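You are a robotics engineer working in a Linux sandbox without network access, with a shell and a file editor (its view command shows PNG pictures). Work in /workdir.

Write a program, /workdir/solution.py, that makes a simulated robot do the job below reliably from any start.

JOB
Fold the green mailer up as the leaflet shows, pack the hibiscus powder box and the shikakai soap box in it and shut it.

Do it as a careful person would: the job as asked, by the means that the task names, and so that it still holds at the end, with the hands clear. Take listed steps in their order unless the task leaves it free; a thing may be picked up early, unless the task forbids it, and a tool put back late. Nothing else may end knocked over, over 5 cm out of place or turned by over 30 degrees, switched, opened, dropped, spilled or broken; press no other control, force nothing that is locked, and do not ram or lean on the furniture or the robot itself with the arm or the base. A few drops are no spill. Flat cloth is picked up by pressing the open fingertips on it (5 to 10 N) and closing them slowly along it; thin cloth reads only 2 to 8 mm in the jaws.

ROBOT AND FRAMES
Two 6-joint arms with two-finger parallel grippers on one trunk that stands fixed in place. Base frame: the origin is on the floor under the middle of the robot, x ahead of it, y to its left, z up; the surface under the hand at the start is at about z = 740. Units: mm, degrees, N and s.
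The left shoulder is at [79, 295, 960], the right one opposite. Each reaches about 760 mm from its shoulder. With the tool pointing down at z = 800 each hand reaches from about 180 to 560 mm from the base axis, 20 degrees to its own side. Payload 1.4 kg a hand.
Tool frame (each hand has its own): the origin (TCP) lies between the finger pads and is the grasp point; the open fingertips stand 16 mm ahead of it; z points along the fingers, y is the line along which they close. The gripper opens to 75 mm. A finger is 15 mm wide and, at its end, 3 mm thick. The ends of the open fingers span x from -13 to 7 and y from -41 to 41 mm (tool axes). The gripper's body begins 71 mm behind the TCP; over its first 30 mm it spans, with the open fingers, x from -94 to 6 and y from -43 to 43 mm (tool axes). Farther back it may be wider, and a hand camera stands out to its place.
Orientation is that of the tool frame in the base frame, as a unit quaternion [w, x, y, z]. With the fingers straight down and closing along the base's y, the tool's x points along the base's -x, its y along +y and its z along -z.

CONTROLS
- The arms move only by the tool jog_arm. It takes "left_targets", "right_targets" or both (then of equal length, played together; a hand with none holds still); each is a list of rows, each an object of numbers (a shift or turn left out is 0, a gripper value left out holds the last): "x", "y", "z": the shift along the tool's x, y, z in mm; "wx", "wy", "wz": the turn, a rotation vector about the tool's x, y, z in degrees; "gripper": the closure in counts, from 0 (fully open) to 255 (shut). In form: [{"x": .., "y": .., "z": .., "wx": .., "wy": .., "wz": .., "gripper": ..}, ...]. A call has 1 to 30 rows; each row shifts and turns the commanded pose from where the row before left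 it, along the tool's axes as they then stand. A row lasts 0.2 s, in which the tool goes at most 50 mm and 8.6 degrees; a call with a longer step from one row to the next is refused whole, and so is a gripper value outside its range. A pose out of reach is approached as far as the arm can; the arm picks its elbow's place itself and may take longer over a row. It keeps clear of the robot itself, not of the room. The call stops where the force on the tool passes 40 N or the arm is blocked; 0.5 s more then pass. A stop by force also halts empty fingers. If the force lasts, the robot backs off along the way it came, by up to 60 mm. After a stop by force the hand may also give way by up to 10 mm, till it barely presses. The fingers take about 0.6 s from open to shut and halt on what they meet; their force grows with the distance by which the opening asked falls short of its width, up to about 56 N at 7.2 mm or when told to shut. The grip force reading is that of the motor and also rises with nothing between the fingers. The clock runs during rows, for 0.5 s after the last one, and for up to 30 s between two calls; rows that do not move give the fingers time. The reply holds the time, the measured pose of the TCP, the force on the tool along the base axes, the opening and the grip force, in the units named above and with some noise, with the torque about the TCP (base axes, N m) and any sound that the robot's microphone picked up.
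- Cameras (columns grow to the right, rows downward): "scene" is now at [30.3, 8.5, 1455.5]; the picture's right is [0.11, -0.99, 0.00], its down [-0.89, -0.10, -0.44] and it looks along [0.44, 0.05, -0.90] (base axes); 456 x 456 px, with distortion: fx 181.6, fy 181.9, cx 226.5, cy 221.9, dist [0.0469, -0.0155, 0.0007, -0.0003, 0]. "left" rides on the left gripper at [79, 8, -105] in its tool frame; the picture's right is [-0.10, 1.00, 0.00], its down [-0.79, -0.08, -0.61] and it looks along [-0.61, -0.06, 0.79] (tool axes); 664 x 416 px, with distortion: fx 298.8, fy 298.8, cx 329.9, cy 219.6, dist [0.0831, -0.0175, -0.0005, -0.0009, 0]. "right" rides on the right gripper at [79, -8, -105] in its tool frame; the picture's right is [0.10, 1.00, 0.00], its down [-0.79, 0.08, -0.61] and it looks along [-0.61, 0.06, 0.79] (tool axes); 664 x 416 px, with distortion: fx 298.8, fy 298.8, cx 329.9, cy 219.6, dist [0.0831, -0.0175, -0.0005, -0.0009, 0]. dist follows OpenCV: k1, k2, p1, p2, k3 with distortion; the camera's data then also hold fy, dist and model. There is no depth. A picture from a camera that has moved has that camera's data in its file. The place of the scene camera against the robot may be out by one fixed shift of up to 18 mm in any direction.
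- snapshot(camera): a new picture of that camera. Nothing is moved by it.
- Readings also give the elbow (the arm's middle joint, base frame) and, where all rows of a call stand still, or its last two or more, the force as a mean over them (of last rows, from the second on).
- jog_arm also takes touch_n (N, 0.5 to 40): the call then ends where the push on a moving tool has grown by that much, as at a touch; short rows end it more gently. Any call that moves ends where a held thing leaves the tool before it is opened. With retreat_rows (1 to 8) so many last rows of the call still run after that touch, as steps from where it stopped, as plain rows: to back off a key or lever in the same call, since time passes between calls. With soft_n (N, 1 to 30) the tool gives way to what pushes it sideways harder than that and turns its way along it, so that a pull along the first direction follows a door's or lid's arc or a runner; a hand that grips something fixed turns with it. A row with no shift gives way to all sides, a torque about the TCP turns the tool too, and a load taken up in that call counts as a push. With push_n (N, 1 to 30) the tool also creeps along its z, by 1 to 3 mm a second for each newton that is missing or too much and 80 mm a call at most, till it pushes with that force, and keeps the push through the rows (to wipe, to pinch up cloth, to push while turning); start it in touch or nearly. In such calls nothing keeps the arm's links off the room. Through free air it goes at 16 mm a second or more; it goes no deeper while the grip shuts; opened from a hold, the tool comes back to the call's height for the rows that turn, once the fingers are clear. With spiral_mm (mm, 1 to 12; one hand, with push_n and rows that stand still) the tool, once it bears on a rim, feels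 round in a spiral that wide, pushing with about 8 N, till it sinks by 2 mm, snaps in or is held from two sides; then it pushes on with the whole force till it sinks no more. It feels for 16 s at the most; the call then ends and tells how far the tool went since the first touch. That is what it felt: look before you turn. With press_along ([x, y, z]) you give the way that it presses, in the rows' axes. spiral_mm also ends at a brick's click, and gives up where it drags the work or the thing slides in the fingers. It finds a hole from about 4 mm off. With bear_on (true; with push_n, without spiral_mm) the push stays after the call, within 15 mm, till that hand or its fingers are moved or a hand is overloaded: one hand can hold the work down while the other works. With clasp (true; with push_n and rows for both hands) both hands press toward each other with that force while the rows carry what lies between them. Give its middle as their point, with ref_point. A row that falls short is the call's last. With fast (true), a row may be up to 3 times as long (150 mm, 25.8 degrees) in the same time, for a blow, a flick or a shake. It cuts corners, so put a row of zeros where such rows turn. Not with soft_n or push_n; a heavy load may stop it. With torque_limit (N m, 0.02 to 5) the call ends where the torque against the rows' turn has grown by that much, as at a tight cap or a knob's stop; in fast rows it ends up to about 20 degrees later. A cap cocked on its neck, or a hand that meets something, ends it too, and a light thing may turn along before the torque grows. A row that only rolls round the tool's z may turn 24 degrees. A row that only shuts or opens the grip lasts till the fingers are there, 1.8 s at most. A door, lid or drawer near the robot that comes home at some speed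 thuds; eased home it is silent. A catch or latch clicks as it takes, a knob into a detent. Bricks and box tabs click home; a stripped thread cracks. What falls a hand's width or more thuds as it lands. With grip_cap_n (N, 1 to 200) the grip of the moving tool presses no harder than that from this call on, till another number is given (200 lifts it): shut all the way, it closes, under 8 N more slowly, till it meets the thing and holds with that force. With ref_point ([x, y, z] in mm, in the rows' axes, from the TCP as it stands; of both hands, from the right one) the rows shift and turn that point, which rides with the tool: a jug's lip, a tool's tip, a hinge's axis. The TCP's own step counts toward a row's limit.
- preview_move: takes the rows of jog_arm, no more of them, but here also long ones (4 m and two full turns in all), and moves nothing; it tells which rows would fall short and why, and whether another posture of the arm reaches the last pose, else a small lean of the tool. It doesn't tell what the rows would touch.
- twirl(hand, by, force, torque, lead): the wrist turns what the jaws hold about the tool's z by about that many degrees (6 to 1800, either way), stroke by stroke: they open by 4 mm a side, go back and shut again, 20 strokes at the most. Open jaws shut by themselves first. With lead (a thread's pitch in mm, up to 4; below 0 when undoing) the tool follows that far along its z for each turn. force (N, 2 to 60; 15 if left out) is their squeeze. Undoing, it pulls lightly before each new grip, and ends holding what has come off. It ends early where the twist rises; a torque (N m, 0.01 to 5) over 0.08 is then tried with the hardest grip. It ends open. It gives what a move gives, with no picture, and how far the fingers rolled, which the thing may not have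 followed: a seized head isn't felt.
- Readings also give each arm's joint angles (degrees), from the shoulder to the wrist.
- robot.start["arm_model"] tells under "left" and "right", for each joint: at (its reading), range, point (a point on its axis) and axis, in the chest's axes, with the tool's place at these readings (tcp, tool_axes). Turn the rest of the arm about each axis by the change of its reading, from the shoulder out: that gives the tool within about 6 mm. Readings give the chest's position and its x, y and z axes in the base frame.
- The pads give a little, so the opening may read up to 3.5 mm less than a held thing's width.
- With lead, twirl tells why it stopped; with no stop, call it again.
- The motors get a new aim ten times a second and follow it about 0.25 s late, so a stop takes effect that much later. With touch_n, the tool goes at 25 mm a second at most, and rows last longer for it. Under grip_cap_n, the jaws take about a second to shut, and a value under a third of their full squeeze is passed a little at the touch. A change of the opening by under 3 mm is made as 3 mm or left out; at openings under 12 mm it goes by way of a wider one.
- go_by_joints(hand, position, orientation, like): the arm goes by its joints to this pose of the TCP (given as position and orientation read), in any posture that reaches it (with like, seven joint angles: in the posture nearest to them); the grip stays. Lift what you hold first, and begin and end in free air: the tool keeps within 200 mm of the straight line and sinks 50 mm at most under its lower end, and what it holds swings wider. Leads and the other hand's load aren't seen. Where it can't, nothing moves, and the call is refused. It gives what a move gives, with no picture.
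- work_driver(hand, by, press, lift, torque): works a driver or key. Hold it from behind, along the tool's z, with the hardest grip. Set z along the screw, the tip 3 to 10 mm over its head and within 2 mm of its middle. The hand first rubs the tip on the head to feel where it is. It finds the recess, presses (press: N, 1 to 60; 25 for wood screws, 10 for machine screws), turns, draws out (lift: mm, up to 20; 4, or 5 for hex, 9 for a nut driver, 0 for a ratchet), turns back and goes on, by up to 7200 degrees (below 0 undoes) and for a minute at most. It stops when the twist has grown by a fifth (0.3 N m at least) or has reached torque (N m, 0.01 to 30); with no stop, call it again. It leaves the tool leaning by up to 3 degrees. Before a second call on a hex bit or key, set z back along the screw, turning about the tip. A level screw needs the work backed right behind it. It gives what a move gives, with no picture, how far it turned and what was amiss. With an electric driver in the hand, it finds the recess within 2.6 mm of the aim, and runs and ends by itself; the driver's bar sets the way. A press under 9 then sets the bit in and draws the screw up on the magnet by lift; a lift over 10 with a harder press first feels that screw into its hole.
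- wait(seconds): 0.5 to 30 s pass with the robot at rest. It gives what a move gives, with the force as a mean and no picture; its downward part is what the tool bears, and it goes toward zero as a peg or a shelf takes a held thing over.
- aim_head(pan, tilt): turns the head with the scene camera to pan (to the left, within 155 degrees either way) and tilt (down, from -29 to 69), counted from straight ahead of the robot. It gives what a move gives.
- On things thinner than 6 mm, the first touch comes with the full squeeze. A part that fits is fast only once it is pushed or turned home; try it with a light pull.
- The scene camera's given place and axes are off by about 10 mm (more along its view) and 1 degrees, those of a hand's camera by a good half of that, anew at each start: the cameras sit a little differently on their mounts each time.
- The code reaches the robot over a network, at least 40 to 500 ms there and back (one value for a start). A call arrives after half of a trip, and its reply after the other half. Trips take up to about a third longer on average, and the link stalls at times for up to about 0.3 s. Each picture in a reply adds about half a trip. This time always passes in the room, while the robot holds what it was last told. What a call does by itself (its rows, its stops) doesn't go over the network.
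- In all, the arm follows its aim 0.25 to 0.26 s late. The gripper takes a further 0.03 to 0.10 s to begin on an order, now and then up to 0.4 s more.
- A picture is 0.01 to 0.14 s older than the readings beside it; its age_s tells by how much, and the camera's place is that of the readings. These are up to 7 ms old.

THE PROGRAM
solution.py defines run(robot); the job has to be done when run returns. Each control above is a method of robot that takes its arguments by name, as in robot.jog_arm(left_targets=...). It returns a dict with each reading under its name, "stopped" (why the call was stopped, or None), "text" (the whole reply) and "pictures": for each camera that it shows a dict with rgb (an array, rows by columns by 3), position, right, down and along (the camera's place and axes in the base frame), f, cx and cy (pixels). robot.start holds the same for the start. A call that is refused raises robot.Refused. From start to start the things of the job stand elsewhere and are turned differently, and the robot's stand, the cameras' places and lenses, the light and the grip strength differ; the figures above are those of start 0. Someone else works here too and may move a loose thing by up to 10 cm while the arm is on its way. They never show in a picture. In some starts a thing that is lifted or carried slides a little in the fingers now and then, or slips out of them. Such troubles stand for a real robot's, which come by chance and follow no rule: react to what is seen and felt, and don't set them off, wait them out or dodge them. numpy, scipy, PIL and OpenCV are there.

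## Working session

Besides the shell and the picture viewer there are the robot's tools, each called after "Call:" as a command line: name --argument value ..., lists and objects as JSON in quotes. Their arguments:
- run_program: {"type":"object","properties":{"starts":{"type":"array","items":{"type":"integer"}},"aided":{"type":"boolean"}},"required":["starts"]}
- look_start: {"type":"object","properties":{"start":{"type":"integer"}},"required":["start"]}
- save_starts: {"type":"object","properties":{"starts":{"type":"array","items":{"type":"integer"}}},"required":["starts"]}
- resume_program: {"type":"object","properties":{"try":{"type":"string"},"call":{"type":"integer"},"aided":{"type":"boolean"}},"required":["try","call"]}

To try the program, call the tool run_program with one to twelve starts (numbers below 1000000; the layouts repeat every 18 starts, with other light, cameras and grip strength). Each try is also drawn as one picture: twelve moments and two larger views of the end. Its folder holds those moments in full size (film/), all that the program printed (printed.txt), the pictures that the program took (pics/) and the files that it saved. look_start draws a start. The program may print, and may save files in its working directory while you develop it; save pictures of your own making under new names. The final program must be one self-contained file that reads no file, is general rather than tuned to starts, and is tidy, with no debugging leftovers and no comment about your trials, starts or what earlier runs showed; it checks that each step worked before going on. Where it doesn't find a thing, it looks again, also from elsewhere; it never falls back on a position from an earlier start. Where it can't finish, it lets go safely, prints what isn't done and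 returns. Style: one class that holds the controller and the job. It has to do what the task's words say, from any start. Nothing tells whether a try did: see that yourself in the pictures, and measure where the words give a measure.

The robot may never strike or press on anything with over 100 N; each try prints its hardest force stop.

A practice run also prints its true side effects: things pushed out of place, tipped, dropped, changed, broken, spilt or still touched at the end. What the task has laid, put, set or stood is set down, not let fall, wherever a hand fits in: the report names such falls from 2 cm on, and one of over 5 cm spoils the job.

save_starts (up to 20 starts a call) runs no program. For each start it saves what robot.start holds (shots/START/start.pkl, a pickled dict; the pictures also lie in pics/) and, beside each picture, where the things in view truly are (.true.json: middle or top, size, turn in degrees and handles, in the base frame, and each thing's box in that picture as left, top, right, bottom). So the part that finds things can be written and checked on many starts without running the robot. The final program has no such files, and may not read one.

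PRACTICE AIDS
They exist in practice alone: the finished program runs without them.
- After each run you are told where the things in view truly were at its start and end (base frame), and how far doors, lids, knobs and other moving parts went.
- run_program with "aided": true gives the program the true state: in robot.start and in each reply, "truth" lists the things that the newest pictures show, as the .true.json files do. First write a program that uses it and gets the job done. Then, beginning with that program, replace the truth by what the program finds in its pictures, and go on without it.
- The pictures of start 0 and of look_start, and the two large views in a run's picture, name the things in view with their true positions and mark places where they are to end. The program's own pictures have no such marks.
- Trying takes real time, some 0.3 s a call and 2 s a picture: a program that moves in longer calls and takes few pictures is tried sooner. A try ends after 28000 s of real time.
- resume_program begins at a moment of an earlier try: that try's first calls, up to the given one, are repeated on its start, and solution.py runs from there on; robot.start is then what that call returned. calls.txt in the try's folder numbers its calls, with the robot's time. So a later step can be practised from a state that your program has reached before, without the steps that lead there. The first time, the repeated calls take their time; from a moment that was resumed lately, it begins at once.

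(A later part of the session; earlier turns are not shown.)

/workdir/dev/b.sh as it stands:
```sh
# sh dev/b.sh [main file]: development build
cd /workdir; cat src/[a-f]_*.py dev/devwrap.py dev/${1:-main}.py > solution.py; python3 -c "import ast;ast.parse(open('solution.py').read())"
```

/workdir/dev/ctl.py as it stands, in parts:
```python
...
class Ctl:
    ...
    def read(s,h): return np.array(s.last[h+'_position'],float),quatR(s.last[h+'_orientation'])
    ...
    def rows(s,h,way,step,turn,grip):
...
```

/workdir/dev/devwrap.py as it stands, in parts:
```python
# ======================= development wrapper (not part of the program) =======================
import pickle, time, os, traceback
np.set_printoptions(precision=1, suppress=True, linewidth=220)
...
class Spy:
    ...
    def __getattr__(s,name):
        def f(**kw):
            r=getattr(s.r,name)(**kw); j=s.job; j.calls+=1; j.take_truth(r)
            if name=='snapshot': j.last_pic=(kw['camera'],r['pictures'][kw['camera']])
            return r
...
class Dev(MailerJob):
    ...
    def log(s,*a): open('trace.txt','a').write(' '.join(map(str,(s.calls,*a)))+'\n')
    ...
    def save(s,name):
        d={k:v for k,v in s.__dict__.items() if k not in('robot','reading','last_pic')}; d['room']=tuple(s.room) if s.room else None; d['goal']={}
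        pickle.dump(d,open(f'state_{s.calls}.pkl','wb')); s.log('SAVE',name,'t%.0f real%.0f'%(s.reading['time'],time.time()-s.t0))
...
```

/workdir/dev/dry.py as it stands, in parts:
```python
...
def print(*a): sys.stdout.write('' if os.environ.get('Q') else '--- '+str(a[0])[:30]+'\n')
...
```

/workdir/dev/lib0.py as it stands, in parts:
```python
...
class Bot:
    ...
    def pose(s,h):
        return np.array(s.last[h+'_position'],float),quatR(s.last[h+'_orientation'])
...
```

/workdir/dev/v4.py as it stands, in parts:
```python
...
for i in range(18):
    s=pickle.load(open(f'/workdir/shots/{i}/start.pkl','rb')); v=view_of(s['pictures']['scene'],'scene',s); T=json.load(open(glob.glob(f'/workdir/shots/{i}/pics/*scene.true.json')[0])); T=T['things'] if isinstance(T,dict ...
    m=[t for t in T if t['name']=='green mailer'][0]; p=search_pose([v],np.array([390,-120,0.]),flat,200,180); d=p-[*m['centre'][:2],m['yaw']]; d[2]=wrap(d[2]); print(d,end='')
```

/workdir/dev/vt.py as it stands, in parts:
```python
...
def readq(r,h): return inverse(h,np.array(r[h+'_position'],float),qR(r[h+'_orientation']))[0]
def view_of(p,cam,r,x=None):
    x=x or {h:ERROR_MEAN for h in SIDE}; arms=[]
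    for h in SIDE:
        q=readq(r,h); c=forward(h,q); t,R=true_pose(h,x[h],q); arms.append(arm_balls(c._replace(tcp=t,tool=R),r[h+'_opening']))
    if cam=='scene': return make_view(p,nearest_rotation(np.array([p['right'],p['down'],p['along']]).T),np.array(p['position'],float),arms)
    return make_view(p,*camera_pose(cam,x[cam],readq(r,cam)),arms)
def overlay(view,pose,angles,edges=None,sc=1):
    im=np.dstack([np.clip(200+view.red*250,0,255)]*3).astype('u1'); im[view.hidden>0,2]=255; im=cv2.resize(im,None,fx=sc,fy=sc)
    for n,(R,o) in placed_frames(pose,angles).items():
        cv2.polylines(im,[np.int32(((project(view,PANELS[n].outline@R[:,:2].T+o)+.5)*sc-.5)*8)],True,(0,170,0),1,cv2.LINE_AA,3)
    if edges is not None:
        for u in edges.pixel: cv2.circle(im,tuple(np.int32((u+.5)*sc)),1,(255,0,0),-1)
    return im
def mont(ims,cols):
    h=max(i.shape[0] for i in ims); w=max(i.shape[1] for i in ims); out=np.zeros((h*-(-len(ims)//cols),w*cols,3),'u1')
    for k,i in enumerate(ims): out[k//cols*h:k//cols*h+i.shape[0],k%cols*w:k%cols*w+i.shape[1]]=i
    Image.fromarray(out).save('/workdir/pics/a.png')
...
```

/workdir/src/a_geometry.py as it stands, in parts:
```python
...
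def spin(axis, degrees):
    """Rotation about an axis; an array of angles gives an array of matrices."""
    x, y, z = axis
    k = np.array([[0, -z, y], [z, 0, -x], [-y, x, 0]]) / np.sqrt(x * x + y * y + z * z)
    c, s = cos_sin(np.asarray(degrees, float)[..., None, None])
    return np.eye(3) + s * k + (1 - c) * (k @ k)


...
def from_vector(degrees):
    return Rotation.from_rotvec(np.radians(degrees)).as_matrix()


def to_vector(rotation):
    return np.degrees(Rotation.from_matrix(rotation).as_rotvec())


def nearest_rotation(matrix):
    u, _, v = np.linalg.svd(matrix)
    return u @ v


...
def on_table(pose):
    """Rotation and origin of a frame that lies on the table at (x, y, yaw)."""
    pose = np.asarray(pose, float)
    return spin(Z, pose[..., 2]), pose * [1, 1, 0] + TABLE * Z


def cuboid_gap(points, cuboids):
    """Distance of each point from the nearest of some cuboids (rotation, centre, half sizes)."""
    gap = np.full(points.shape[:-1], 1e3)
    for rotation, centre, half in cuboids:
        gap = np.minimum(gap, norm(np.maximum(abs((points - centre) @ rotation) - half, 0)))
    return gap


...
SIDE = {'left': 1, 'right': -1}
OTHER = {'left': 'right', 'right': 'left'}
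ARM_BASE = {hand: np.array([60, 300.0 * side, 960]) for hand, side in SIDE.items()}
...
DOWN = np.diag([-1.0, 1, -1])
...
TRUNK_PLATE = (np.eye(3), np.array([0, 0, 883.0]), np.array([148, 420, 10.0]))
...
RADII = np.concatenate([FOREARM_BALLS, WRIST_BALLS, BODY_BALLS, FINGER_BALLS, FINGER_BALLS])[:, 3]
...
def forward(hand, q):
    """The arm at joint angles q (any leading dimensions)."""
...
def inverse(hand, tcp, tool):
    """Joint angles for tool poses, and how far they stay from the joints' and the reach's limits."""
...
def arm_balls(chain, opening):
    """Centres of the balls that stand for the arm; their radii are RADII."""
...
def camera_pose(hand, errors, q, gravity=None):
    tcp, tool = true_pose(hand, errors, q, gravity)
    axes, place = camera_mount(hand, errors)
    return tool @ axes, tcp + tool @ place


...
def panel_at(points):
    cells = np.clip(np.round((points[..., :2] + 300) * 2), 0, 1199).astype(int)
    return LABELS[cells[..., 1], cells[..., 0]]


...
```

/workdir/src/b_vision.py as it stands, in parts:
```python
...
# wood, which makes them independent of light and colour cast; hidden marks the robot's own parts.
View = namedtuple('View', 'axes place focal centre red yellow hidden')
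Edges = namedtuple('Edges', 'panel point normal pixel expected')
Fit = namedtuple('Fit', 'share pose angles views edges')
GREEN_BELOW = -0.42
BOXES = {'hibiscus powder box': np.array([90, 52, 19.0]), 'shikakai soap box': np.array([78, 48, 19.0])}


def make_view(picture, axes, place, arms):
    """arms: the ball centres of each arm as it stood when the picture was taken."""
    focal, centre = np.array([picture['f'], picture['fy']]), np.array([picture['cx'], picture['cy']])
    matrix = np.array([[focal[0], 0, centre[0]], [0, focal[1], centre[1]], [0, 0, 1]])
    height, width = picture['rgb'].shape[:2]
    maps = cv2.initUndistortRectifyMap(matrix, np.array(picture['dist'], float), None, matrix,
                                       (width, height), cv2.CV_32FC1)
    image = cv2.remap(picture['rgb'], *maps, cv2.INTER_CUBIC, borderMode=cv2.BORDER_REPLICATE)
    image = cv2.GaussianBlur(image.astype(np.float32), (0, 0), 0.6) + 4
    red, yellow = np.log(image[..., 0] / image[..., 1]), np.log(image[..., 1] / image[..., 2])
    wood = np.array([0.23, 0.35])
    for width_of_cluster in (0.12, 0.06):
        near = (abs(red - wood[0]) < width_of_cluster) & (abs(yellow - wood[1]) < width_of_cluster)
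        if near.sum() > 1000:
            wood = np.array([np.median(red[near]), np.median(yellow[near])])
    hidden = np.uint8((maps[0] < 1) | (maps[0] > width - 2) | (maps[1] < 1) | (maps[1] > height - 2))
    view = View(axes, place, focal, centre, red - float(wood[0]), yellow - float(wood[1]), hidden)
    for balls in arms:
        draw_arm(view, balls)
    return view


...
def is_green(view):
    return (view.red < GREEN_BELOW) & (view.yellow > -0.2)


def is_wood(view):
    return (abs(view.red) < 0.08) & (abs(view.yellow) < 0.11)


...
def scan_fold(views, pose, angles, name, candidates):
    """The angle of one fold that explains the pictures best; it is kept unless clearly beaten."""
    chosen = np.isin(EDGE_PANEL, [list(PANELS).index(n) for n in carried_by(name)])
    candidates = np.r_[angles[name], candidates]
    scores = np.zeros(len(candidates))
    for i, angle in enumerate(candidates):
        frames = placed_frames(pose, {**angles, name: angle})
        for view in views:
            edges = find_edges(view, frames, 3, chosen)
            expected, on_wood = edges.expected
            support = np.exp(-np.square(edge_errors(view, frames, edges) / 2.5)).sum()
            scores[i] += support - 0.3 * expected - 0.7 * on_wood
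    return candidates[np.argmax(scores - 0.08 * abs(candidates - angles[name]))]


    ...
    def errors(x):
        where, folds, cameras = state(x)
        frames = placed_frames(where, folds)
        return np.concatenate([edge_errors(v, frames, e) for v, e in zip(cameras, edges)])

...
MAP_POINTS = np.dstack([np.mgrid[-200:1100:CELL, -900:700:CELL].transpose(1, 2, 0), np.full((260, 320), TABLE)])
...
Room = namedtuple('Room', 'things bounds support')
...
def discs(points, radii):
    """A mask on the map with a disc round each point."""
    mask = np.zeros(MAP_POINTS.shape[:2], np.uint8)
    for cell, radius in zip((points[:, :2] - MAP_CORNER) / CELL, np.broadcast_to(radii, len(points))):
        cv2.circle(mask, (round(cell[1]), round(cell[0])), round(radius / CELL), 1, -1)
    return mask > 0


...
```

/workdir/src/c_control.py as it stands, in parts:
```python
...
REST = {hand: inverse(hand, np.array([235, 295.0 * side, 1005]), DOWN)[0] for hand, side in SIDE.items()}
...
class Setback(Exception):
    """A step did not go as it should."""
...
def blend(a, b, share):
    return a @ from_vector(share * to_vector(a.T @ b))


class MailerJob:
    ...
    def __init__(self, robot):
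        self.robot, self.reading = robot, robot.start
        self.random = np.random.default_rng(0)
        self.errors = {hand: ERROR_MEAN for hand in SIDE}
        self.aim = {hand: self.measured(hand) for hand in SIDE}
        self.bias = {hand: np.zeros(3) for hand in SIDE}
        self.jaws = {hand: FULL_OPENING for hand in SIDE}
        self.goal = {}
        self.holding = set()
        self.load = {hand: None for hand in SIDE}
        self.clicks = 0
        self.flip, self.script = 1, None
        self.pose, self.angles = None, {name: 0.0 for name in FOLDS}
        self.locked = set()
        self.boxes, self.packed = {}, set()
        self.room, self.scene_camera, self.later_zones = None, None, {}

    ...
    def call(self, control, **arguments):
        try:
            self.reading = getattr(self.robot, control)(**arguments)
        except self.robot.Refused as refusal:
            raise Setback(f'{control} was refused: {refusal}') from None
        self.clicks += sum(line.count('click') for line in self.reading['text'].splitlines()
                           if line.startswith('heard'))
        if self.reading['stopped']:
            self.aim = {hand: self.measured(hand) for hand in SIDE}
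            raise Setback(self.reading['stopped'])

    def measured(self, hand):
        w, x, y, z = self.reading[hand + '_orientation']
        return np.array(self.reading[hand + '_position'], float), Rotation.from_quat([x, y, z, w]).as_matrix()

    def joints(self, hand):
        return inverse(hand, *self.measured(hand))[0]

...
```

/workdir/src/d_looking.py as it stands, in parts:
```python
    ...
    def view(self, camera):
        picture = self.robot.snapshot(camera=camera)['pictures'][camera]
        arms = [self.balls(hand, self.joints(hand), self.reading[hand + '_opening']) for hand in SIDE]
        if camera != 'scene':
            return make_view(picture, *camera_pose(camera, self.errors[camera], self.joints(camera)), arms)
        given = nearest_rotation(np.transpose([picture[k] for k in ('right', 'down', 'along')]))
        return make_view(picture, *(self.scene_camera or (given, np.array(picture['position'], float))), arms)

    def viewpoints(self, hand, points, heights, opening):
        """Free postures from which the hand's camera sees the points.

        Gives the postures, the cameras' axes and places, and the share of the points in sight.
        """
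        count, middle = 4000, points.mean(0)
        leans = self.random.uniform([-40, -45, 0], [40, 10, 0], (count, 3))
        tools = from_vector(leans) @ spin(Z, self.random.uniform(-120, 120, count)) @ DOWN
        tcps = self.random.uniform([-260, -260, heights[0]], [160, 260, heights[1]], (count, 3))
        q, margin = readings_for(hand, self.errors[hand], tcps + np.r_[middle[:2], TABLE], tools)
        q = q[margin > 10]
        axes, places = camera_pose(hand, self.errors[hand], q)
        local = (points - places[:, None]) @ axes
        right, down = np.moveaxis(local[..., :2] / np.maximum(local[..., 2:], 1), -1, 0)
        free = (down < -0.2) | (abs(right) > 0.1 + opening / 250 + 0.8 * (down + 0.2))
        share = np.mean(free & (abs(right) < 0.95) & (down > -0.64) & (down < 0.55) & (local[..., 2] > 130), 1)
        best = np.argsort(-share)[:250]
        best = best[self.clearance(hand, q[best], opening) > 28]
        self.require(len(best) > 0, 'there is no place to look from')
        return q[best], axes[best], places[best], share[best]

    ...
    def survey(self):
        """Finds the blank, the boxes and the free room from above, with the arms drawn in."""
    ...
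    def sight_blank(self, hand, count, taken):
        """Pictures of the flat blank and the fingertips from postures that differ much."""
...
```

```bash
cd /workdir; sed -n 18,24p runs/077_start2/calls.txt | cut -c1-400; python3 - <<'E'
import pickle
for n in (19,21,24,42):
    d=pickle.load(open(f'/workdir/runs/077_start2/v/{n:04d}.pkl','rb'))
    r=d['read']; print(n,r['left_joint angles'],r['left_position'],r['left_wrist_force'],r['right_position']); 
print(r['text'][:1500])
E
sed -n 1,170p dev/ctl.py | grep -n "short\|fell\|commanded" 
```

```text
18 33.5 s jog_arm
19 33.8 s snapshot
20 36.8 s jog_arm
21 37.0 s snapshot
22 40.4 s jog_arm
23 44.3 s jog_arm
24 44.5 s snapshot
19 [37.5, 22.6, 0.0, 109.9, 35.5, 77.0, 66.3] [308.4, 12.3, 856.4] [2.8, -1.6, -1.1] [236.5, -295.7, 1005.1]
21 [63.5, 39.8, 0.0, 90.4, 43.4, 123.1, 93.4] [306.3, -73.6, 815.1] [-0.6, 0.8, -0.8] [236.5, -295.8, 1005.0]
24 [-10.8, 10.5, 0.0, 115.6, 67.4, 75.2, -10.8] [267.0, 304.2, 903.3] [1.1, 0.1, 0.1] [244.2, -241.4, 855.7]
42 [9.7, 11.2, 0.0, 118.9, 26.1, 53.1, -52.4] [407.6, 167.9, 888.1] [3.7, -0.2, 0.9] [234.2, -291.8, 1003.8]
time: 77.2
left_position: [407.6, 167.9, 888.1]
left_orientation: [0.295, 0.535, 0.761, -0.217]
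left_wrist_force: [3.7, -0.2, 0.9]
left_torque: [0.01, 0.13, 0.08]
left_opening: 0.0
left_gripper_force: 39.4
left_joint angles: [9.7, 11.2, 0.0, 118.9, 26.1, 53.1, -52.4]
left_elbow: [130.0, 288.0, 1219.0]
right_position: [234.2, -291.8, 1003.8]
right_orientation: [-0.002, 0.003, 1.0, 0.003]
right_wrist_force: [-0.1, 0.9, -0.2]
right_torque: [0.0, -0.04, -0.02]
right_opening: 0.0
right_gripper_force: 40.6
right_joint angles: [1.8, -11.3, 0.0, 109.4, 82.1, 89.7, 2.1]
right_elbow: [28.1, -301.0, 1219.0]
left joints allow a turn about the tool's z of: [60.0, -180.0]
chest position: [-0.1, 0.0, 960.2]
chest axes: [[1.0, 0.0, 0.0], [0.0, 1.0, 0.0], [0.0, 0.0, 1.0]]
head pan, tilt: [0.1, 60.1]
```

```bash
cd /workdir; python3 - <<'E'
import re
s=open('dev/devwrap.py').read()
s=s.replace("""            if name=='snapshot': j.last_pic""","""            odd=[l for l in r['text'].splitlines() if not re.match(r'(time|left_|right_|chest|head pan|left joints|right joints|heard: click)',l)]
            if odd and name!='snapshot': j.log('TEXT',' | '.join(odd)[:400])
            if name=='snapshot': j.last_pic""").replace("import pickle, time, os, traceback","import pickle, time, os, traceback, re")
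open('dev/devwrap.py','w').write(s)
E
cat > dev/m2.py <<'E'
def run(robot):
    s=Dev(robot)
    try:
        s.survey(); s.save('survey'); s.sight_blank('left',8,[])
    except Setback as e: print('SETBACK',e)
E
sh dev/b.sh m2
cat > /tmp/rm.py <<'E'
exec(open('/workdir/dev/vt.py').read())
import sys
ims=[]
for run in sys.argv[1:]:
    st=pickle.load(open(run,'rb')); room=Room(*st['room'])
    im=np.zeros(room.things.shape+(3,),'u1'); im[room.bounds>0]=(70,70,70); im[room.things>0]=(160,160,160); im[(room.support>0)&(room.things>0)]=(230,200,150); im[(room.support>0)&(room.things<=0)]=(200,60,60)
    yaw,c=on_table(st['pose']); im[panel_at((MAP_POINTS-c)@yaw)>=0]=(0,160,0)
    for p in st['boxes'].values(): im[discs(p[None],30)]=(200,0,200)
    im[discs(np.array([ARM_BASE['left'],ARM_BASE['right']]),20)]=(0,0,255)
    ims.append(cv2.resize(im[::-1,::-1].copy(),None,fx=1.5,fy=1.5,interpolation=cv2.INTER_NEAREST))
mont(ims,2)
E
python3 /tmp/rm.py runs/077_start8/state_4.pkl runs/077_start11/state_4*.pkl runs/077_start2/state_40.pkl
```

```text
(no output)
```

Call:
run_program --starts '[2]' --aided true

```text
start 2: the program ran to its end; ended at 40 s after 21 calls; force stops 0; side effects: none; picture: runs/078_start2/film.png
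truly, at the start (base frame, mm): green mailer middle [307.0, -15.0, 741.0], turned -108.0 degrees; hibiscus powder box middle [332.0, 310.0, 749.0], turned -19.0 degrees; green mailer inside top [311.0, -16.0, 743.0], turned -108.0 degrees; shikakai soap box middle [278.0, 211.0, 749.0], turned -140.0 degrees; green mailer front wall middle [224.0, 12.0, 741.0], turned to 0.0 degrees (shut 90.0, open 0.0); green mailer right outer wall middle [269.0, -134.0, 741.0], turned to -0.0 degrees (shut 90.0, open 0.0); green mailer right front ear middle [190.0, -97.0, 741.0], turned to -0.0 degrees (shut 90.0, open 0.0); green mailer left inner wall middle [367.0, 170.0, 741.0], turned to 0.0 degrees (shut 90.0, open 0.0); green mailer back wall middle [391.0, -42.0, 741.0], turned to -0.0 degrees (shut 90.0, open 0.0); green mailer right wall top middle [258.0, -167.0, 741.0], turned to 0.0 degrees (shut 90.0, open 0.0); green mailer right back ear middle [355.0, -151.0, 741.0], turned to 0.0 degrees (shut 90.0, open 0.0); green mailer left wall top middle [356.0, 138.0, 741.0], turned to 0.0 degrees (shut 90.0, open 0.0); green mailer right inner wall middle [248.0, -199.0, 741.0], turned to 0.0 degrees (shut 90.0, open 0.0); green mailer left front ear middle [260.0, 121.0, 741.0], turned to -0.0 degrees (shut 90.0, open 0.0); green mailer left outer wall middle [346.0, 104.0, 741.0], turned to -0.0 degrees (shut 90.0, open 0.0); green mailer left back ear middle [425.0, 68.0, 741.0], turned to 0.0 degrees (shut 90.0, open 0.0)
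truly, at the end (base frame, mm): green mailer middle [307.0, -15.0, 741.0], turned -108.0 degrees; hibiscus powder box middle [332.0, 310.0, 749.0], turned -19.0 degrees; green mailer inside top [311.0, -16.0, 743.0], turned -108.0 degrees; shikakai soap box middle [278.0, 211.0, 749.0], turned -140.0 degrees; green mailer left inner wall middle [367.0, 170.0, 741.0], turned to 0.0 degrees (shut 90.0, open 0.0); green mailer left front ear middle [260.0, 121.0, 741.0], turned to -0.0 degrees (shut 90.0, open 0.0); green mailer left wall top middle [356.0, 138.0, 741.0], turned to 0.0 degrees (shut 90.0, open 0.0); green mailer left outer wall middle [346.0, 104.0, 741.0], turned to -0.0 degrees (shut 90.0, open 0.0); green mailer right inner wall middle [248.0, -199.0, 741.0], turned to 0.0 degrees (shut 90.0, open 0.0); green mailer right wall top middle [258.0, -167.0, 741.0], turned to 0.0 degrees (shut 90.0, open 0.0); green mailer right outer wall middle [269.0, -134.0, 741.0], turned to -0.0 degrees (shut 90.0, open 0.0); green mailer right back ear middle [355.0, -151.0, 741.0], turned to 0.0 degrees (shut 90.0, open 0.0); green mailer left back ear middle [425.0, 68.0, 741.0], turned to 0.0 degrees (shut 90.0, open 0.0); green mailer right front ear middle [190.0, -97.0, 741.0], turned to -0.0 degrees (shut 90.0, open 0.0); green mailer front wall middle [224.0, 12.0, 741.0], turned to 0.0 degrees (shut 90.0, open 0.0); green mailer right lid wing middle [441.0, -168.0, 741.0], turned to 0.0 degrees (shut 90.0, open 0.0)
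truly, parts that move: green mailer front wall turns from 90 (shut) to 0 (open) degrees: 0 at the start, 0 to 0 on the way, 0 at the end; green mailer right outer wall turns from 90 (shut) to 0 (open) degrees: -0 at the start, -0 to -0 on the way, -0 at the end; green mailer right front ear turns from 90 (shut) to 0 (open) degrees: -0 at the start, -0 to -0 on the way, -0 at the end; green mailer left inner wall turns from 90 (shut) to 0 (open) degrees: 0 at the start, 0 to 0 on the way, 0 at the end; green mailer back wall turns from 90 (shut) to 0 (open) degrees: -0 at the start, -0 to -0 on the way, -0 at the end; green mailer right wall top turns from 90 (shut) to 0 (open) degrees: 0 at the start, 0 to 0 on the way, 0 at the end; green mailer right back ear turns from 90 (shut) to 0 (open) degrees: 0 at the start, 0 to 0 on the way, 0 at the end; green mailer left wall top turns from 90 (shut) to 0 (open) degrees: 0 at the start, 0 to 0 on the way, 0 at the end
```

View /workdir/pics/a.png

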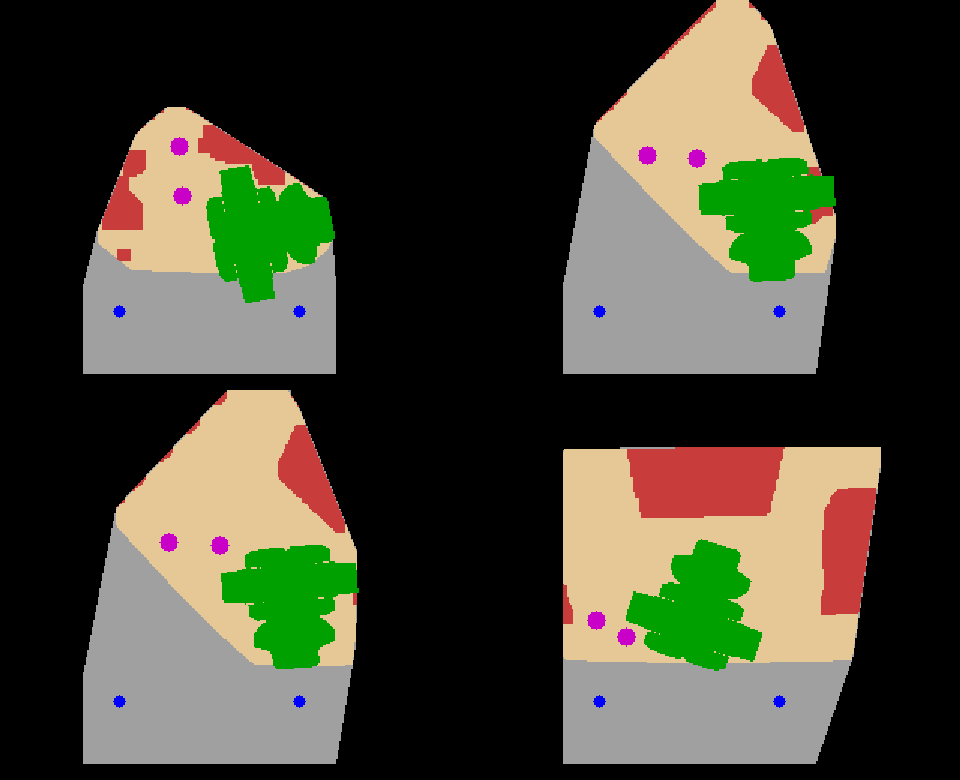

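```bash
cd /workdir; grep -v " fly" runs/078_start2/trace.txt | cut -c1-500; cat > /tmp/s8.py <<'E'
exec(open('/workdir/dev/vt.py').read())
d=pickle.load(open('/workdir/runs/077_start8/v/0004.pkl','rb')); st=pickle.load(open('/workdir/runs/077_start8/state_4.pkl','rb'))
v=view_of(d['pic'],'scene',d['read']); print(st['pose'],d['tpose'])
a=cv2.resize(d['pic']['rgb'],None,fx=1.3,fy=1.3); b=overlay(v,st['pose'],{},sc=1.3)
m=np.dstack([is_wood(v),is_green(v),v.hidden>0]).astype('u1')*255
y=np.dstack([np.clip(128+v.yellow*400,0,255)]*3).astype('u1')
mont([a,b,cv2.resize(m,None,fx=1.3,fy=1.3),cv2.resize(y,None,fx=1.3,fy=1.3)],2)
E
python3 /tmp/s8.py
```

```text
4 SAVE survey t9 real5
19 TEXT left hand out of reach, approached as far as the arm can: row 10 (row 10: the arm would meet the robot's body; short by 7.0 mm and 3.0 degrees)
[ 317.  -125.9 -169. ] [ 321. -131. -169.]
```

View /workdir/pics/a.png

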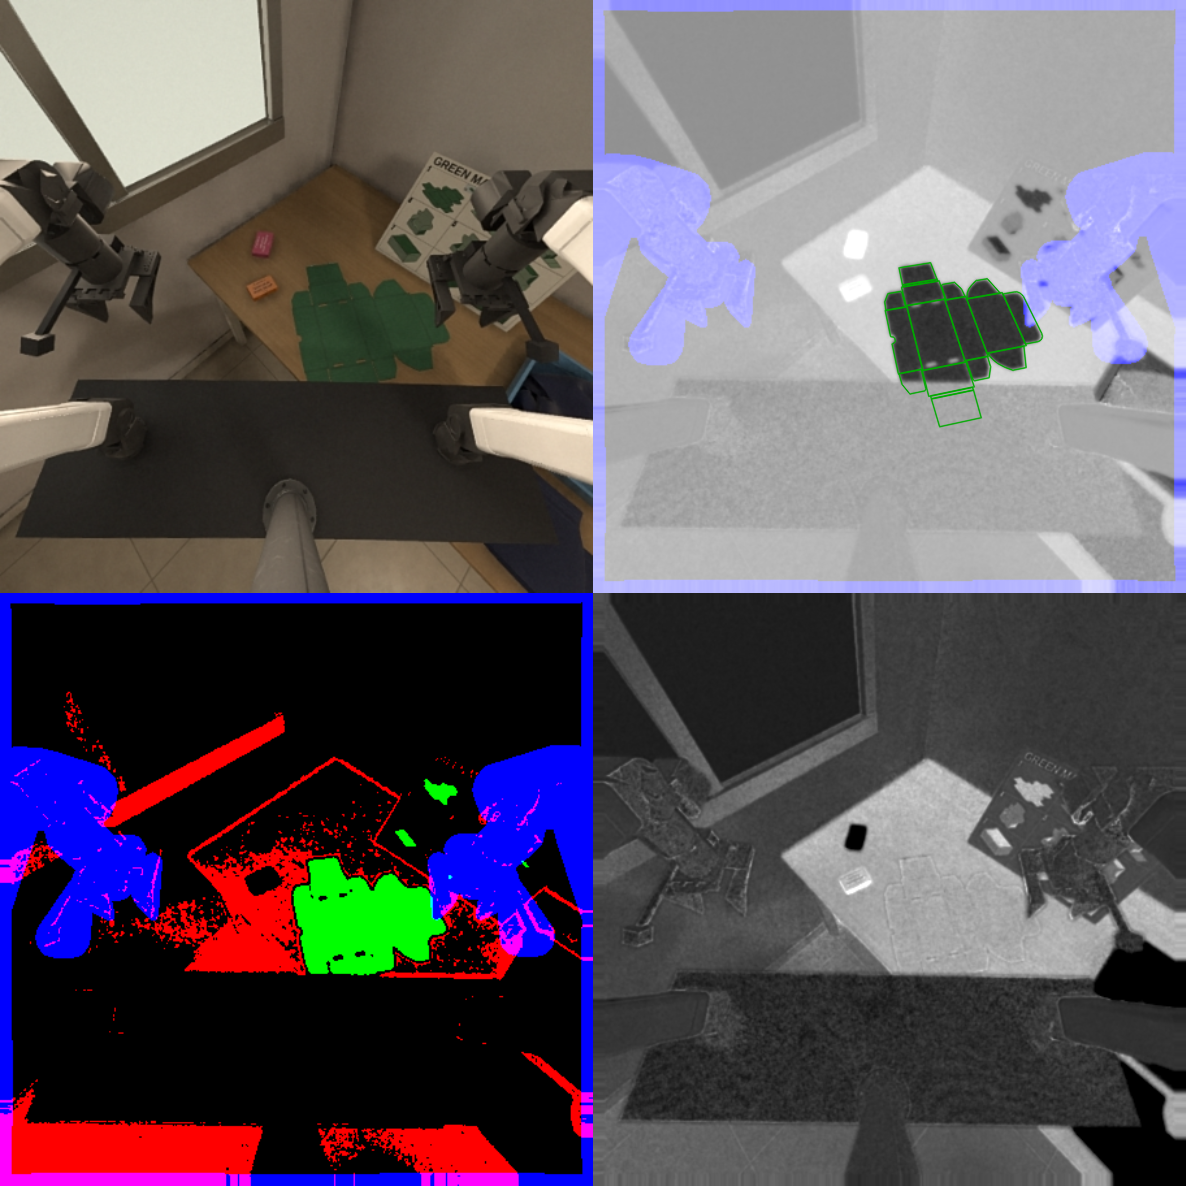

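```bash
cd /workdir; ls shots | tr '\n' ' '; cat > /tmp/col.py <<'E'
exec(open('/workdir/dev/vt.py').read())
import os
for n in sorted(map(int,os.listdir('/workdir/shots'))):
    r=pickle.load(open(f'/workdir/shots/{n}/start.pkl','rb')); out=[]
    for cam in ('scene','left','right'):
        im=cv2.GaussianBlur(r['pictures'][cam]['rgb'].astype('f4'),(0,0),.6)+4
        c=np.dstack([np.log(im[...,0]/im[...,1]),np.log(im[...,1]/im[...,2])])
        g=np.uint8((c[...,0]<-.2)&(c[...,1]>.1)); g=cv2.morphologyEx(g,cv2.MORPH_OPEN,np.ones((7,7)))
        ring=cv2.dilate(g,np.ones((15,15)))>cv2.dilate(g,np.ones((7,7)))
        sel=ring&(c[...,0]>.1)&(c[...,1]>.18)
        out.append(f"{cam[0]} g{g.sum():6d} n{sel.sum():5d}/{ring.sum():5d} w{np.median(c[sel],0).round(2).tolist() if sel.sum() else ''} g{(np.median(c[g>0],0)-np.median(c[sel],0)).round(2).tolist() if sel.sum() else ''}")
    import re
    print(n,re.sub(r'(\d\.\d\d)\d+',r'\1',' | '.join(out)))
E
python3 /tmp/col.py 2>&1 | cut -c1-200
```

```text
0 1 10 11 12 13 14 15 16 17 2 3 4 5 6 7 8 9 0 s g  4282 n 1345/ 2075 w[0.27, 0.34] g[-0.63, -0.01] | l g 49583 n 2610/ 4618 w[0.20, 0.31] g[-0.61, -0.0] | r g 76439 n 4407/ 6773 w[0.21, 0.34] g[-0.62, -0.01]
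1 s g  3645 n  964/ 2285 w[0.20, 0.36] g[-0.62, -0.02] | l g 37120 n 3667/ 5892 w[0.20, 0.34] g[-0.62, -0.00] | r g 44799 n 4335/ 6623 w[0.20, 0.34] g[-0.62, -0.01]
2 s g  4517 n  898/ 2160 w[0.25, 0.38] g[-0.62, -0.02] | l g 55743 n 3057/ 4491 w[0.20, 0.37] g[-0.62, -0.00] | r g 87644 n 4977/ 8156 w[0.23, 0.38] g[-0.62, -0.01]
3 s g  4346 n 1055/ 2328 w[0.23, 0.34] g[-0.63, -0.00] | l g  3180 n  865/  876 w[0.18, 0.36] g[-0.62, -0.02] | r g 77222 n 4196/ 8398 w[0.18, 0.33] g[-0.62, -0.01]
4 s g  7597 n 1374/ 2435 w[0.27, 0.36] g[-0.62, -0.00] | l g   858 n  633/  660 w[0.21, 0.34] g[-0.62, -0.02] | r g 56724 n 3857/ 6895 w[0.23, 0.34] g[-0.60, -0.0]
5 s g  7525 n 1522/ 2509 w[0.31, 0.36] g[-0.63, -0.0] | l g 62568 n 3693/ 6367 w[0.27, 0.38] g[-0.62, -0.01] | r g 83696 n 3833/ 8485 w[0.20, 0.33] g[-0.61, -0.00]
6 s g  7419 n 1161/ 2958 w[0.20, 0.30] g[-0.63, -0.03] | l g 50685 n 3507/ 5010 w[0.18, 0.27] g[-0.61, -0.00] | r g 60616 n 4205/ 7548 w[0.18, 0.28] g[-0.62, -0.01]
7 s g  7249 n 1347/ 2707 w[0.20, 0.30] g[-0.63, -0.0] | l g 65322 n 3076/ 4216 w[0.20, 0.31] g[-0.62, -0.02] | r g 84585 n 4278/ 8009 w[0.17, 0.27] g[-0.62, -0.00]
8 s g  7337 n 1870/ 2710 w[0.25, 0.43] g[-0.63, -0.00] | l g 49642 n 2435/ 3886 w[0.28, 0.40] g[-0.62, -0.02] | r g 81792 n 3971/ 8180 w[0.20, 0.37] g[-0.62, -0.01]
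9 s g  7829 n 1806/ 3187 w[0.27, 0.34] g[-0.62, -0.00] | l g 58212 n 3614/ 6726 w[0.18, 0.33] g[-0.61, -0.00] | r g 59892 n 5320/ 7909 w[0.23, 0.36] g[-0.61, -0.00]
10 s g  4281 n 1261/ 1936 w[0.27, 0.34] g[-0.62, -0.02] | l g 45515 n 4638/ 7026 w[0.21, 0.28] g[-0.61, 0.00] | r g 46539 n 4387/ 7482 w[0.18, 0.28] g[-0.62, -0.01]
11 s g  6309 n 1235/ 2894 w[0.25, 0.30] g[-0.62, -0.01] | l g   253 n  273/  296 w[0.17, 0.25] g[-0.58, -0.02] | r g 65183 n 3678/ 6654 w[0.20, 0.25] g[-0.62, -0.00]
12 s g  4955 n 1097/ 2340 w[0.23, 0.33] g[-0.62, -0.0] | l g 74545 n 2841/ 5125 w[0.18, 0.31] g[-0.62, -0.00] | r g 82377 n 3687/ 8298 w[0.18, 0.31] g[-0.62, 0.0]
13 s g  5933 n 1830/ 2769 w[0.21, 0.34] g[-0.63, -0.00] | l g 53688 n 4325/ 6626 w[0.20, 0.33] g[-0.62, -0.00] | r g 33162 n 2082/ 4046 w[0.23, 0.34] g[-0.62, -0.01]
14 s g  4491 n 1021/ 1932 w[0.25, 0.33] g[-0.64, -0.02] | l g 33421 n 3403/ 6015 w[0.20, 0.28] g[-0.62, -0.00] | r g 61100 n 4553/ 7796 w[0.20, 0.28] g[-0.62, -0.00]
15 s g  7834 n 1518/ 2677 w[0.18, 0.31] g[-0.63, -0.00] | l g  5544 n 1355/ 1650 w[0.23, 0.37] g[-0.63, -0.03] | r g 79497 n 4407/ 8717 w[0.18, 0.33] g[-0.62, -0.00]
16 s g  6561 n 1206/ 2316 w[0.18, 0.31] g[-0.63, -0.01] | l g 51922 n 2397/ 4085 w[0.20, 0.36] g[-0.62, -0.02] | r g 80874 n 4307/ 9069 w[0.18, 0.34] g[-0.62, -0.00]
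17 s g  6096 n 1692/ 2828 w[0.23, 0.33] g[-0.63, -0.01] | l g 43568 n 3104/ 5425 w[0.20, 0.33] g[-0.61, -0.00] | r g 34315 n 2890/ 4452 w[0.23, 0.33] g[-0.63, -0.02]
```

```bash
cd /workdir; python3 - <<'E'
s=open('src/b_vision.py').read()
s=s.replace("""View = namedtuple('View', 'axes place focal centre red yellow hidden')""","""View = namedtuple('View', 'axes place focal centre wood red yellow hidden')""")
s=s.replace("""GREEN_BELOW = -0.42
""","""USUAL_WOOD, GREEN, GREEN_BELOW = np.array([0.22, 0.33]), np.array([-0.62, -0.01]), -0.42
""")
s=s.replace("""def make_view(picture, axes, place, arms):
    \"\"\"arms: the ball centres of each arm as it stood when the picture was taken.\"\"\"""","""def make_view(picture, axes, place, arms, wood):
    \"\"\"arms: the ball centres of each arm; wood: its colour, unless the card in sight tells better.\"\"\"""")
a=s.index("    red, yellow = np.log(image[..., 0]"); b=s.index("    hidden = np.uint8((maps[0]")
s=s[:a]+"""    colour = np.log(image[..., :2] / image[..., 1:])
    card = cv2.erode(np.uint8(np.all(abs(colour - wood - GREEN) < 0.2, -1)), np.ones((5, 5))) > 0
    if card.sum() > 1000:
        wood = np.median(colour[card], 0) - GREEN
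"""+s[b:]
s=s.replace("View(axes, place, focal, centre, red - float(wood[0]), yellow - float(wood[1]), hidden)","View(axes, place, focal, centre, wood, *cv2.split(colour - np.float32(wood)), hidden)")
open('src/b_vision.py','w').write(s)
s=open('src/d_looking.py').read()
a=s.index("        if camera != 'scene':"); b=s.index("    def viewpoints")
s=s[:a]+"""        if camera == 'scene':
            given = nearest_rotation(np.transpose([picture[key] for key in ('right', 'down', 'along')]))
            axes, place = self.scene_camera or (given, np.array(picture['position'], float))
        else:
            axes, place = camera_pose(camera, self.errors[camera], self.joints(camera))
        view = make_view(picture, axes, place, arms, self.wood.get(camera, USUAL_WOOD))
        self.wood[camera] = view.wood
        return view

"""+s[b:]
open('src/d_looking.py','w').write(s)
s=open('src/c_control.py').read()
s=s.replace("self.room, self.scene_camera, self.later_zones = None, None, {}","self.room, self.scene_camera, self.wood, self.later_zones = None, None, {}, {}")
s=s.replace("""        if self.reading['stopped']:
            self.aim = {hand: self.measured(hand) for hand in SIDE}
            raise Setback(self.reading['stopped'])""","""        if self.reading['stopped'] or 'out of reach' in self.reading['text']:
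            self.aim = {hand: self.measured(hand) for hand in SIDE}
            raise Setback(self.reading['stopped'] or 'a move fell short')""")
open('src/c_control.py','w').write(s)
s=open('dev/vt.py').read()
s=s.replace("np.array(p['position'],float),arms)","np.array(p['position'],float),arms,USUAL_WOOD)").replace("readq(r,cam)),arms)","readq(r,cam)),arms,USUAL_WOOD)")
open('dev/vt.py','w').write(s)
E
cat > dev/m2.py <<'E'
def run(robot):
    s=Dev(robot); s.survey(); rng=np.random.default_rng(int(s.pose[0]*10)); out=[]
    for h in SIDE:
        n=40000; tools=from_vector(rng.uniform([-70,-70,0],[70,40,0],(n,3)))@spin(Z,rng.uniform(-180,180,n))@DOWN
        tcps=rng.uniform([150,-250,745],[420,330,960],(n,3))*[1,SIDE[h],1]; q,m=inverse(h,tcps,tools); q=q[m>6]; c=forward(h,q); b=arm_balls(c,75)
        g=(cuboid_gap(b,[TRUNK_PLATE])-RADII); o=arm_balls(forward(OTHER[h],REST[OTHER[h]]),75); far=np.array([(cdist(x,o)-RADII-RADII[:,None]).min() for x in b])>60
        ok=np.nonzero((g.min(1)>-15)&(g.min(1)<45)&far&(abs(q[:,5]-REST[h][5])<115))[0][:110]
        for i in ok:
            t0,R0=s.aim[h]; mid=forward(h,q[i]); via=[(mid.tcp+[70,0,150*(mid.tcp[2]<900)],blend(R0,mid.tool,.5)),(mid.tcp+[45,0,0],mid.tool),(mid.tcp,mid.tool)]; rows=[]
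            for t,R in via[1:]:
                rows.append(dict(zip(('x','y','z','wx','wy','wz'),np.r_[(t-t0)@R0,to_vector(R0.T@R)].tolist()))); t0,R0=t,R
            try: txt=robot.preview_move(**{h+'_targets':rows})['text']
            except robot.Refused as e: txt='REF '+str(e)
            out.append((h,q[i],txt))
    pickle.dump(out,open('prev.pkl','wb'))
E
sh dev/b.sh m2
```

```text
(no output)
```

Call:
run_program --starts '[2,8]'

```text
start 2: the program ran to its end; ended at 62 s after 224 calls; force stops 0; side effects: none; picture: runs/079_start2/film.png
truly, at the start (base frame, mm): green mailer middle [307.0, -15.0, 741.0], turned -108.0 degrees; hibiscus powder box middle [332.0, 310.0, 749.0], turned -19.0 degrees; green mailer inside top [311.0, -16.0, 743.0], turned -108.0 degrees; shikakai soap box middle [278.0, 211.0, 749.0], turned -140.0 degrees; green mailer front wall middle [224.0, 12.0, 741.0], turned to 0.0 degrees (shut 90.0, open 0.0); green mailer right outer wall middle [269.0, -134.0, 741.0], turned to -0.0 degrees (shut 90.0, open 0.0); green mailer right front ear middle [190.0, -97.0, 741.0], turned to -0.0 degrees (shut 90.0, open 0.0); green mailer left inner wall middle [367.0, 170.0, 741.0], turned to 0.0 degrees (shut 90.0, open 0.0); green mailer back wall middle [391.0, -42.0, 741.0], turned to -0.0 degrees (shut 90.0, open 0.0); green mailer right wall top middle [258.0, -167.0, 741.0], turned to 0.0 degrees (shut 90.0, open 0.0); green mailer right back ear middle [355.0, -151.0, 741.0], turned to 0.0 degrees (shut 90.0, open 0.0); green mailer left wall top middle [356.0, 138.0, 741.0], turned to 0.0 degrees (shut 90.0, open 0.0); green mailer right inner wall middle [248.0, -199.0, 741.0], turned to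 0.0 degrees (shut 90.0, open 0.0); green mailer left front ear middle [260.0, 121.0, 741.0], turned to -0.0 degrees (shut 90.0, open 0.0); green mailer left outer wall middle [346.0, 104.0, 741.0], turned to -0.0 degrees (shut 90.0, open 0.0); green mailer left back ear middle [425.0, 68.0, 741.0], turned to 0.0 degrees (shut 90.0, open 0.0)
truly, at the end (base frame, mm): green mailer middle [307.0, -15.0, 741.0], turned -108.0 degrees; hibiscus powder box middle [332.0, 310.0, 749.0], turned -19.0 degrees; green mailer inside top [311.0, -16.0, 743.0], turned -108.0 degrees; shikakai soap box middle [278.0, 211.0, 749.0], turned -140.0 degrees; green mailer right inner wall middle [248.0, -199.0, 741.0], turned to 0.0 degrees (shut 90.0, open 0.0); green mailer right wall top middle [258.0, -167.0, 741.0], turned to 0.0 degrees (shut 90.0, open 0.0); green mailer right outer wall middle [269.0, -134.0, 741.0], turned to -0.0 degrees (shut 90.0, open 0.0); green mailer left front ear middle [260.0, 121.0, 741.0], turned to -0.0 degrees (shut 90.0, open 0.0); green mailer left inner wall middle [367.0, 170.0, 741.0], turned to 0.0 degrees (shut 90.0, open 0.0); green mailer right back ear middle [355.0, -151.0, 741.0], turned to 0.0 degrees (shut 90.0, open 0.0); green mailer left wall top middle [356.0, 138.0, 741.0], turned to 0.0 degrees (shut 90.0, open 0.0); green mailer right front ear middle [190.0, -97.0, 741.0], turned to -0.0 degrees (shut 90.0, open 0.0); green mailer left outer wall middle [346.0, 104.0, 741.0], turned to -0.0 degrees (shut 90.0, open 0.0); green mailer right lid wing middle [441.0, -168.0, 741.0], turned to 0.0 degrees (shut 90.0, open 0.0); green mailer front wall middle [224.0, 12.0, 741.0], turned to 0.0 degrees (shut 90.0, open 0.0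); green mailer left back ear middle [425.0, 68.0, 741.0], turned to 0.0 degrees (shut 90.0, open 0.0)
truly, parts that move: green mailer front wall turns from 90 (shut) to 0 (open) degrees: 0 at the start, 0 to 0 on the way, 0 at the end; green mailer right outer wall turns from 90 (shut) to 0 (open) degrees: -0 at the start, -0 to -0 on the way, -0 at the end; green mailer right front ear turns from 90 (shut) to 0 (open) degrees: -0 at the start, -0 to -0 on the way, -0 at the end; green mailer left inner wall turns from 90 (shut) to 0 (open) degrees: 0 at the start, 0 to 0 on the way, 0 at the end; green mailer back wall turns from 90 (shut) to 0 (open) degrees: -0 at the start, -0 to -0 on the way, -0 at the end; green mailer right wall top turns from 90 (shut) to 0 (open) degrees: 0 at the start, 0 to 0 on the way, 0 at the end; green mailer right back ear turns from 90 (shut) to 0 (open) degrees: 0 at the start, 0 to 0 on the way, 0 at the end; green mailer left wall top turns from 90 (shut) to 0 (open) degrees: 0 at the start, 0 to 0 on the way, 0 at the end

start 8: the program ran to its end; ended at 32 s after 224 calls; force stops 0; side effects: none; picture: runs/079_start8/film.png
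truly, at the start (base frame, mm): green mailer middle [321.0, -131.0, 741.0], turned -169.0 degrees; hibiscus powder box middle [611.0, 100.0, 749.0], turned -8.0 degrees; green mailer inside top [321.0, -135.0, 743.0], turned -169.0 degrees; shikakai soap box middle [449.0, 91.0, 749.0], turned -59.0 degrees; green mailer back wall middle [337.0, -218.0, 741.0], turned to -0.0 degrees (shut 90.0, open 0.0); green mailer lid middle [354.0, -302.0, 741.0], turned to -0.0 degrees (shut 90.0, open 0.0); green mailer right back ear middle [224.0, -238.0, 741.0], turned to 0.0 degrees (shut 90.0, open 0.0); green mailer left back ear middle [450.0, -194.0, 741.0], turned to 0.0 degrees (shut 90.0, open 0.0); green mailer right lid wing middle [251.0, -323.0, 741.0], turned to 0.0 degrees (shut 90.0, open 0.0); green mailer front wall middle [304.0, -45.0, 741.0], turned to 0.0 degrees (shut 90.0, open 0.0); green mailer left lid wing middle [457.0, -282.0, 741.0], turned to 0.0 degrees (shut 90.0, open 0.0); green mailer right outer wall middle [198.0, -155.0, 741.0], turned to -0.0 degrees (shut 90.0, open 0.0); green mailer left front ear middle [417.0, -24.0, 741.0], turned to -0.0 degrees (shut 90.0, open 0.0); green mailer left outer wall middle [443.0, -107.0, 741.0], turned to -0.0 degrees (shut 90.0, open 0.0); green mailer tuck flap middle [370.0, -383.0, 741.0], turned to -0.0 degrees (shut 90.0, open 0.0); green mailer left wall top middle [477.0, -100.0, 741.0], turned to 0.0 degrees (shut 90.0, open 0.0)
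truly, at the end (base frame, mm): green mailer middle [321.0, -131.0, 741.0], turned -169.0 degrees; hibiscus powder box middle [611.0, 100.0, 749.0], turned -8.0 degrees; green mailer inside top [321.0, -135.0, 743.0], turned -169.0 degrees; shikakai soap box middle [449.0, 91.0, 749.0], turned -59.0 degrees; green mailer right lid wing middle [251.0, -323.0, 741.0], turned to 0.0 degrees (shut 90.0, open 0.0); green mailer right back ear middle [224.0, -238.0, 741.0], turned to 0.0 degrees (shut 90.0, open 0.0); green mailer lid middle [354.0, -302.0, 741.0], turned to -0.0 degrees (shut 90.0, open 0.0); green mailer back wall middle [337.0, -218.0, 741.0], turned to -0.0 degrees (shut 90.0, open 0.0); green mailer right outer wall middle [198.0, -155.0, 741.0], turned to -0.0 degrees (shut 90.0, open 0.0); green mailer right wall top middle [164.0, -162.0, 741.0], turned to 0.0 degrees (shut 90.0, open 0.0); green mailer tuck flap middle [370.0, -383.0, 741.0], turned to -0.0 degrees (shut 90.0, open 0.0); green mailer left lid wing middle [457.0, -282.0, 741.0], turned to 0.0 degrees (shut 90.0, open 0.0); green mailer right front ear middle [191.0, -68.0, 741.0], turned to -0.0 degrees (shut 90.0, open 0.0); green mailer left back ear middle [450.0, -194.0, 741.0], turned to 0.0 degrees (shut 90.0, open 0.0); green mailer front wall middle [304.0, -45.0, 741.0], turned to 0.0 degrees (shut 90.0, open 0.0); green mailer left outer wall middle [443.0, -107.0, 741.0], turned to -0.0 degrees (shut 90.0, open 0.0)
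truly, parts that move: green mailer back wall turns from 90 (shut) to 0 (open) degrees: -0 at the start, -0 to -0 on the way, -0 at the end; green mailer lid turns from 90 (shut) to 0 (open) degrees: -0 at the start, -0 to -0 on the way, -0 at the end; green mailer right back ear turns from 90 (shut) to 0 (open) degrees: 0 at the start, 0 to 0 on the way, 0 at the end; green mailer left back ear turns from 90 (shut) to 0 (open) degrees: 0 at the start, 0 to 0 on the way, 0 at the end; green mailer right lid wing turns from 90 (shut) to 0 (open) degrees: 0 at the start, 0 to 0 on the way, 0 at the end; green mailer front wall turns from 90 (shut) to 0 (open) degrees: 0 at the start, 0 to 0 on the way, 0 at the end; green mailer left lid wing turns from 90 (shut) to 0 (open) degrees: 0 at the start, 0 to 0 on the way, 0 at the end; green mailer right outer wall turns from 90 (shut) to 0 (open) degrees: -0 at the start, -0 to -0 on the way, -0 at the end
```

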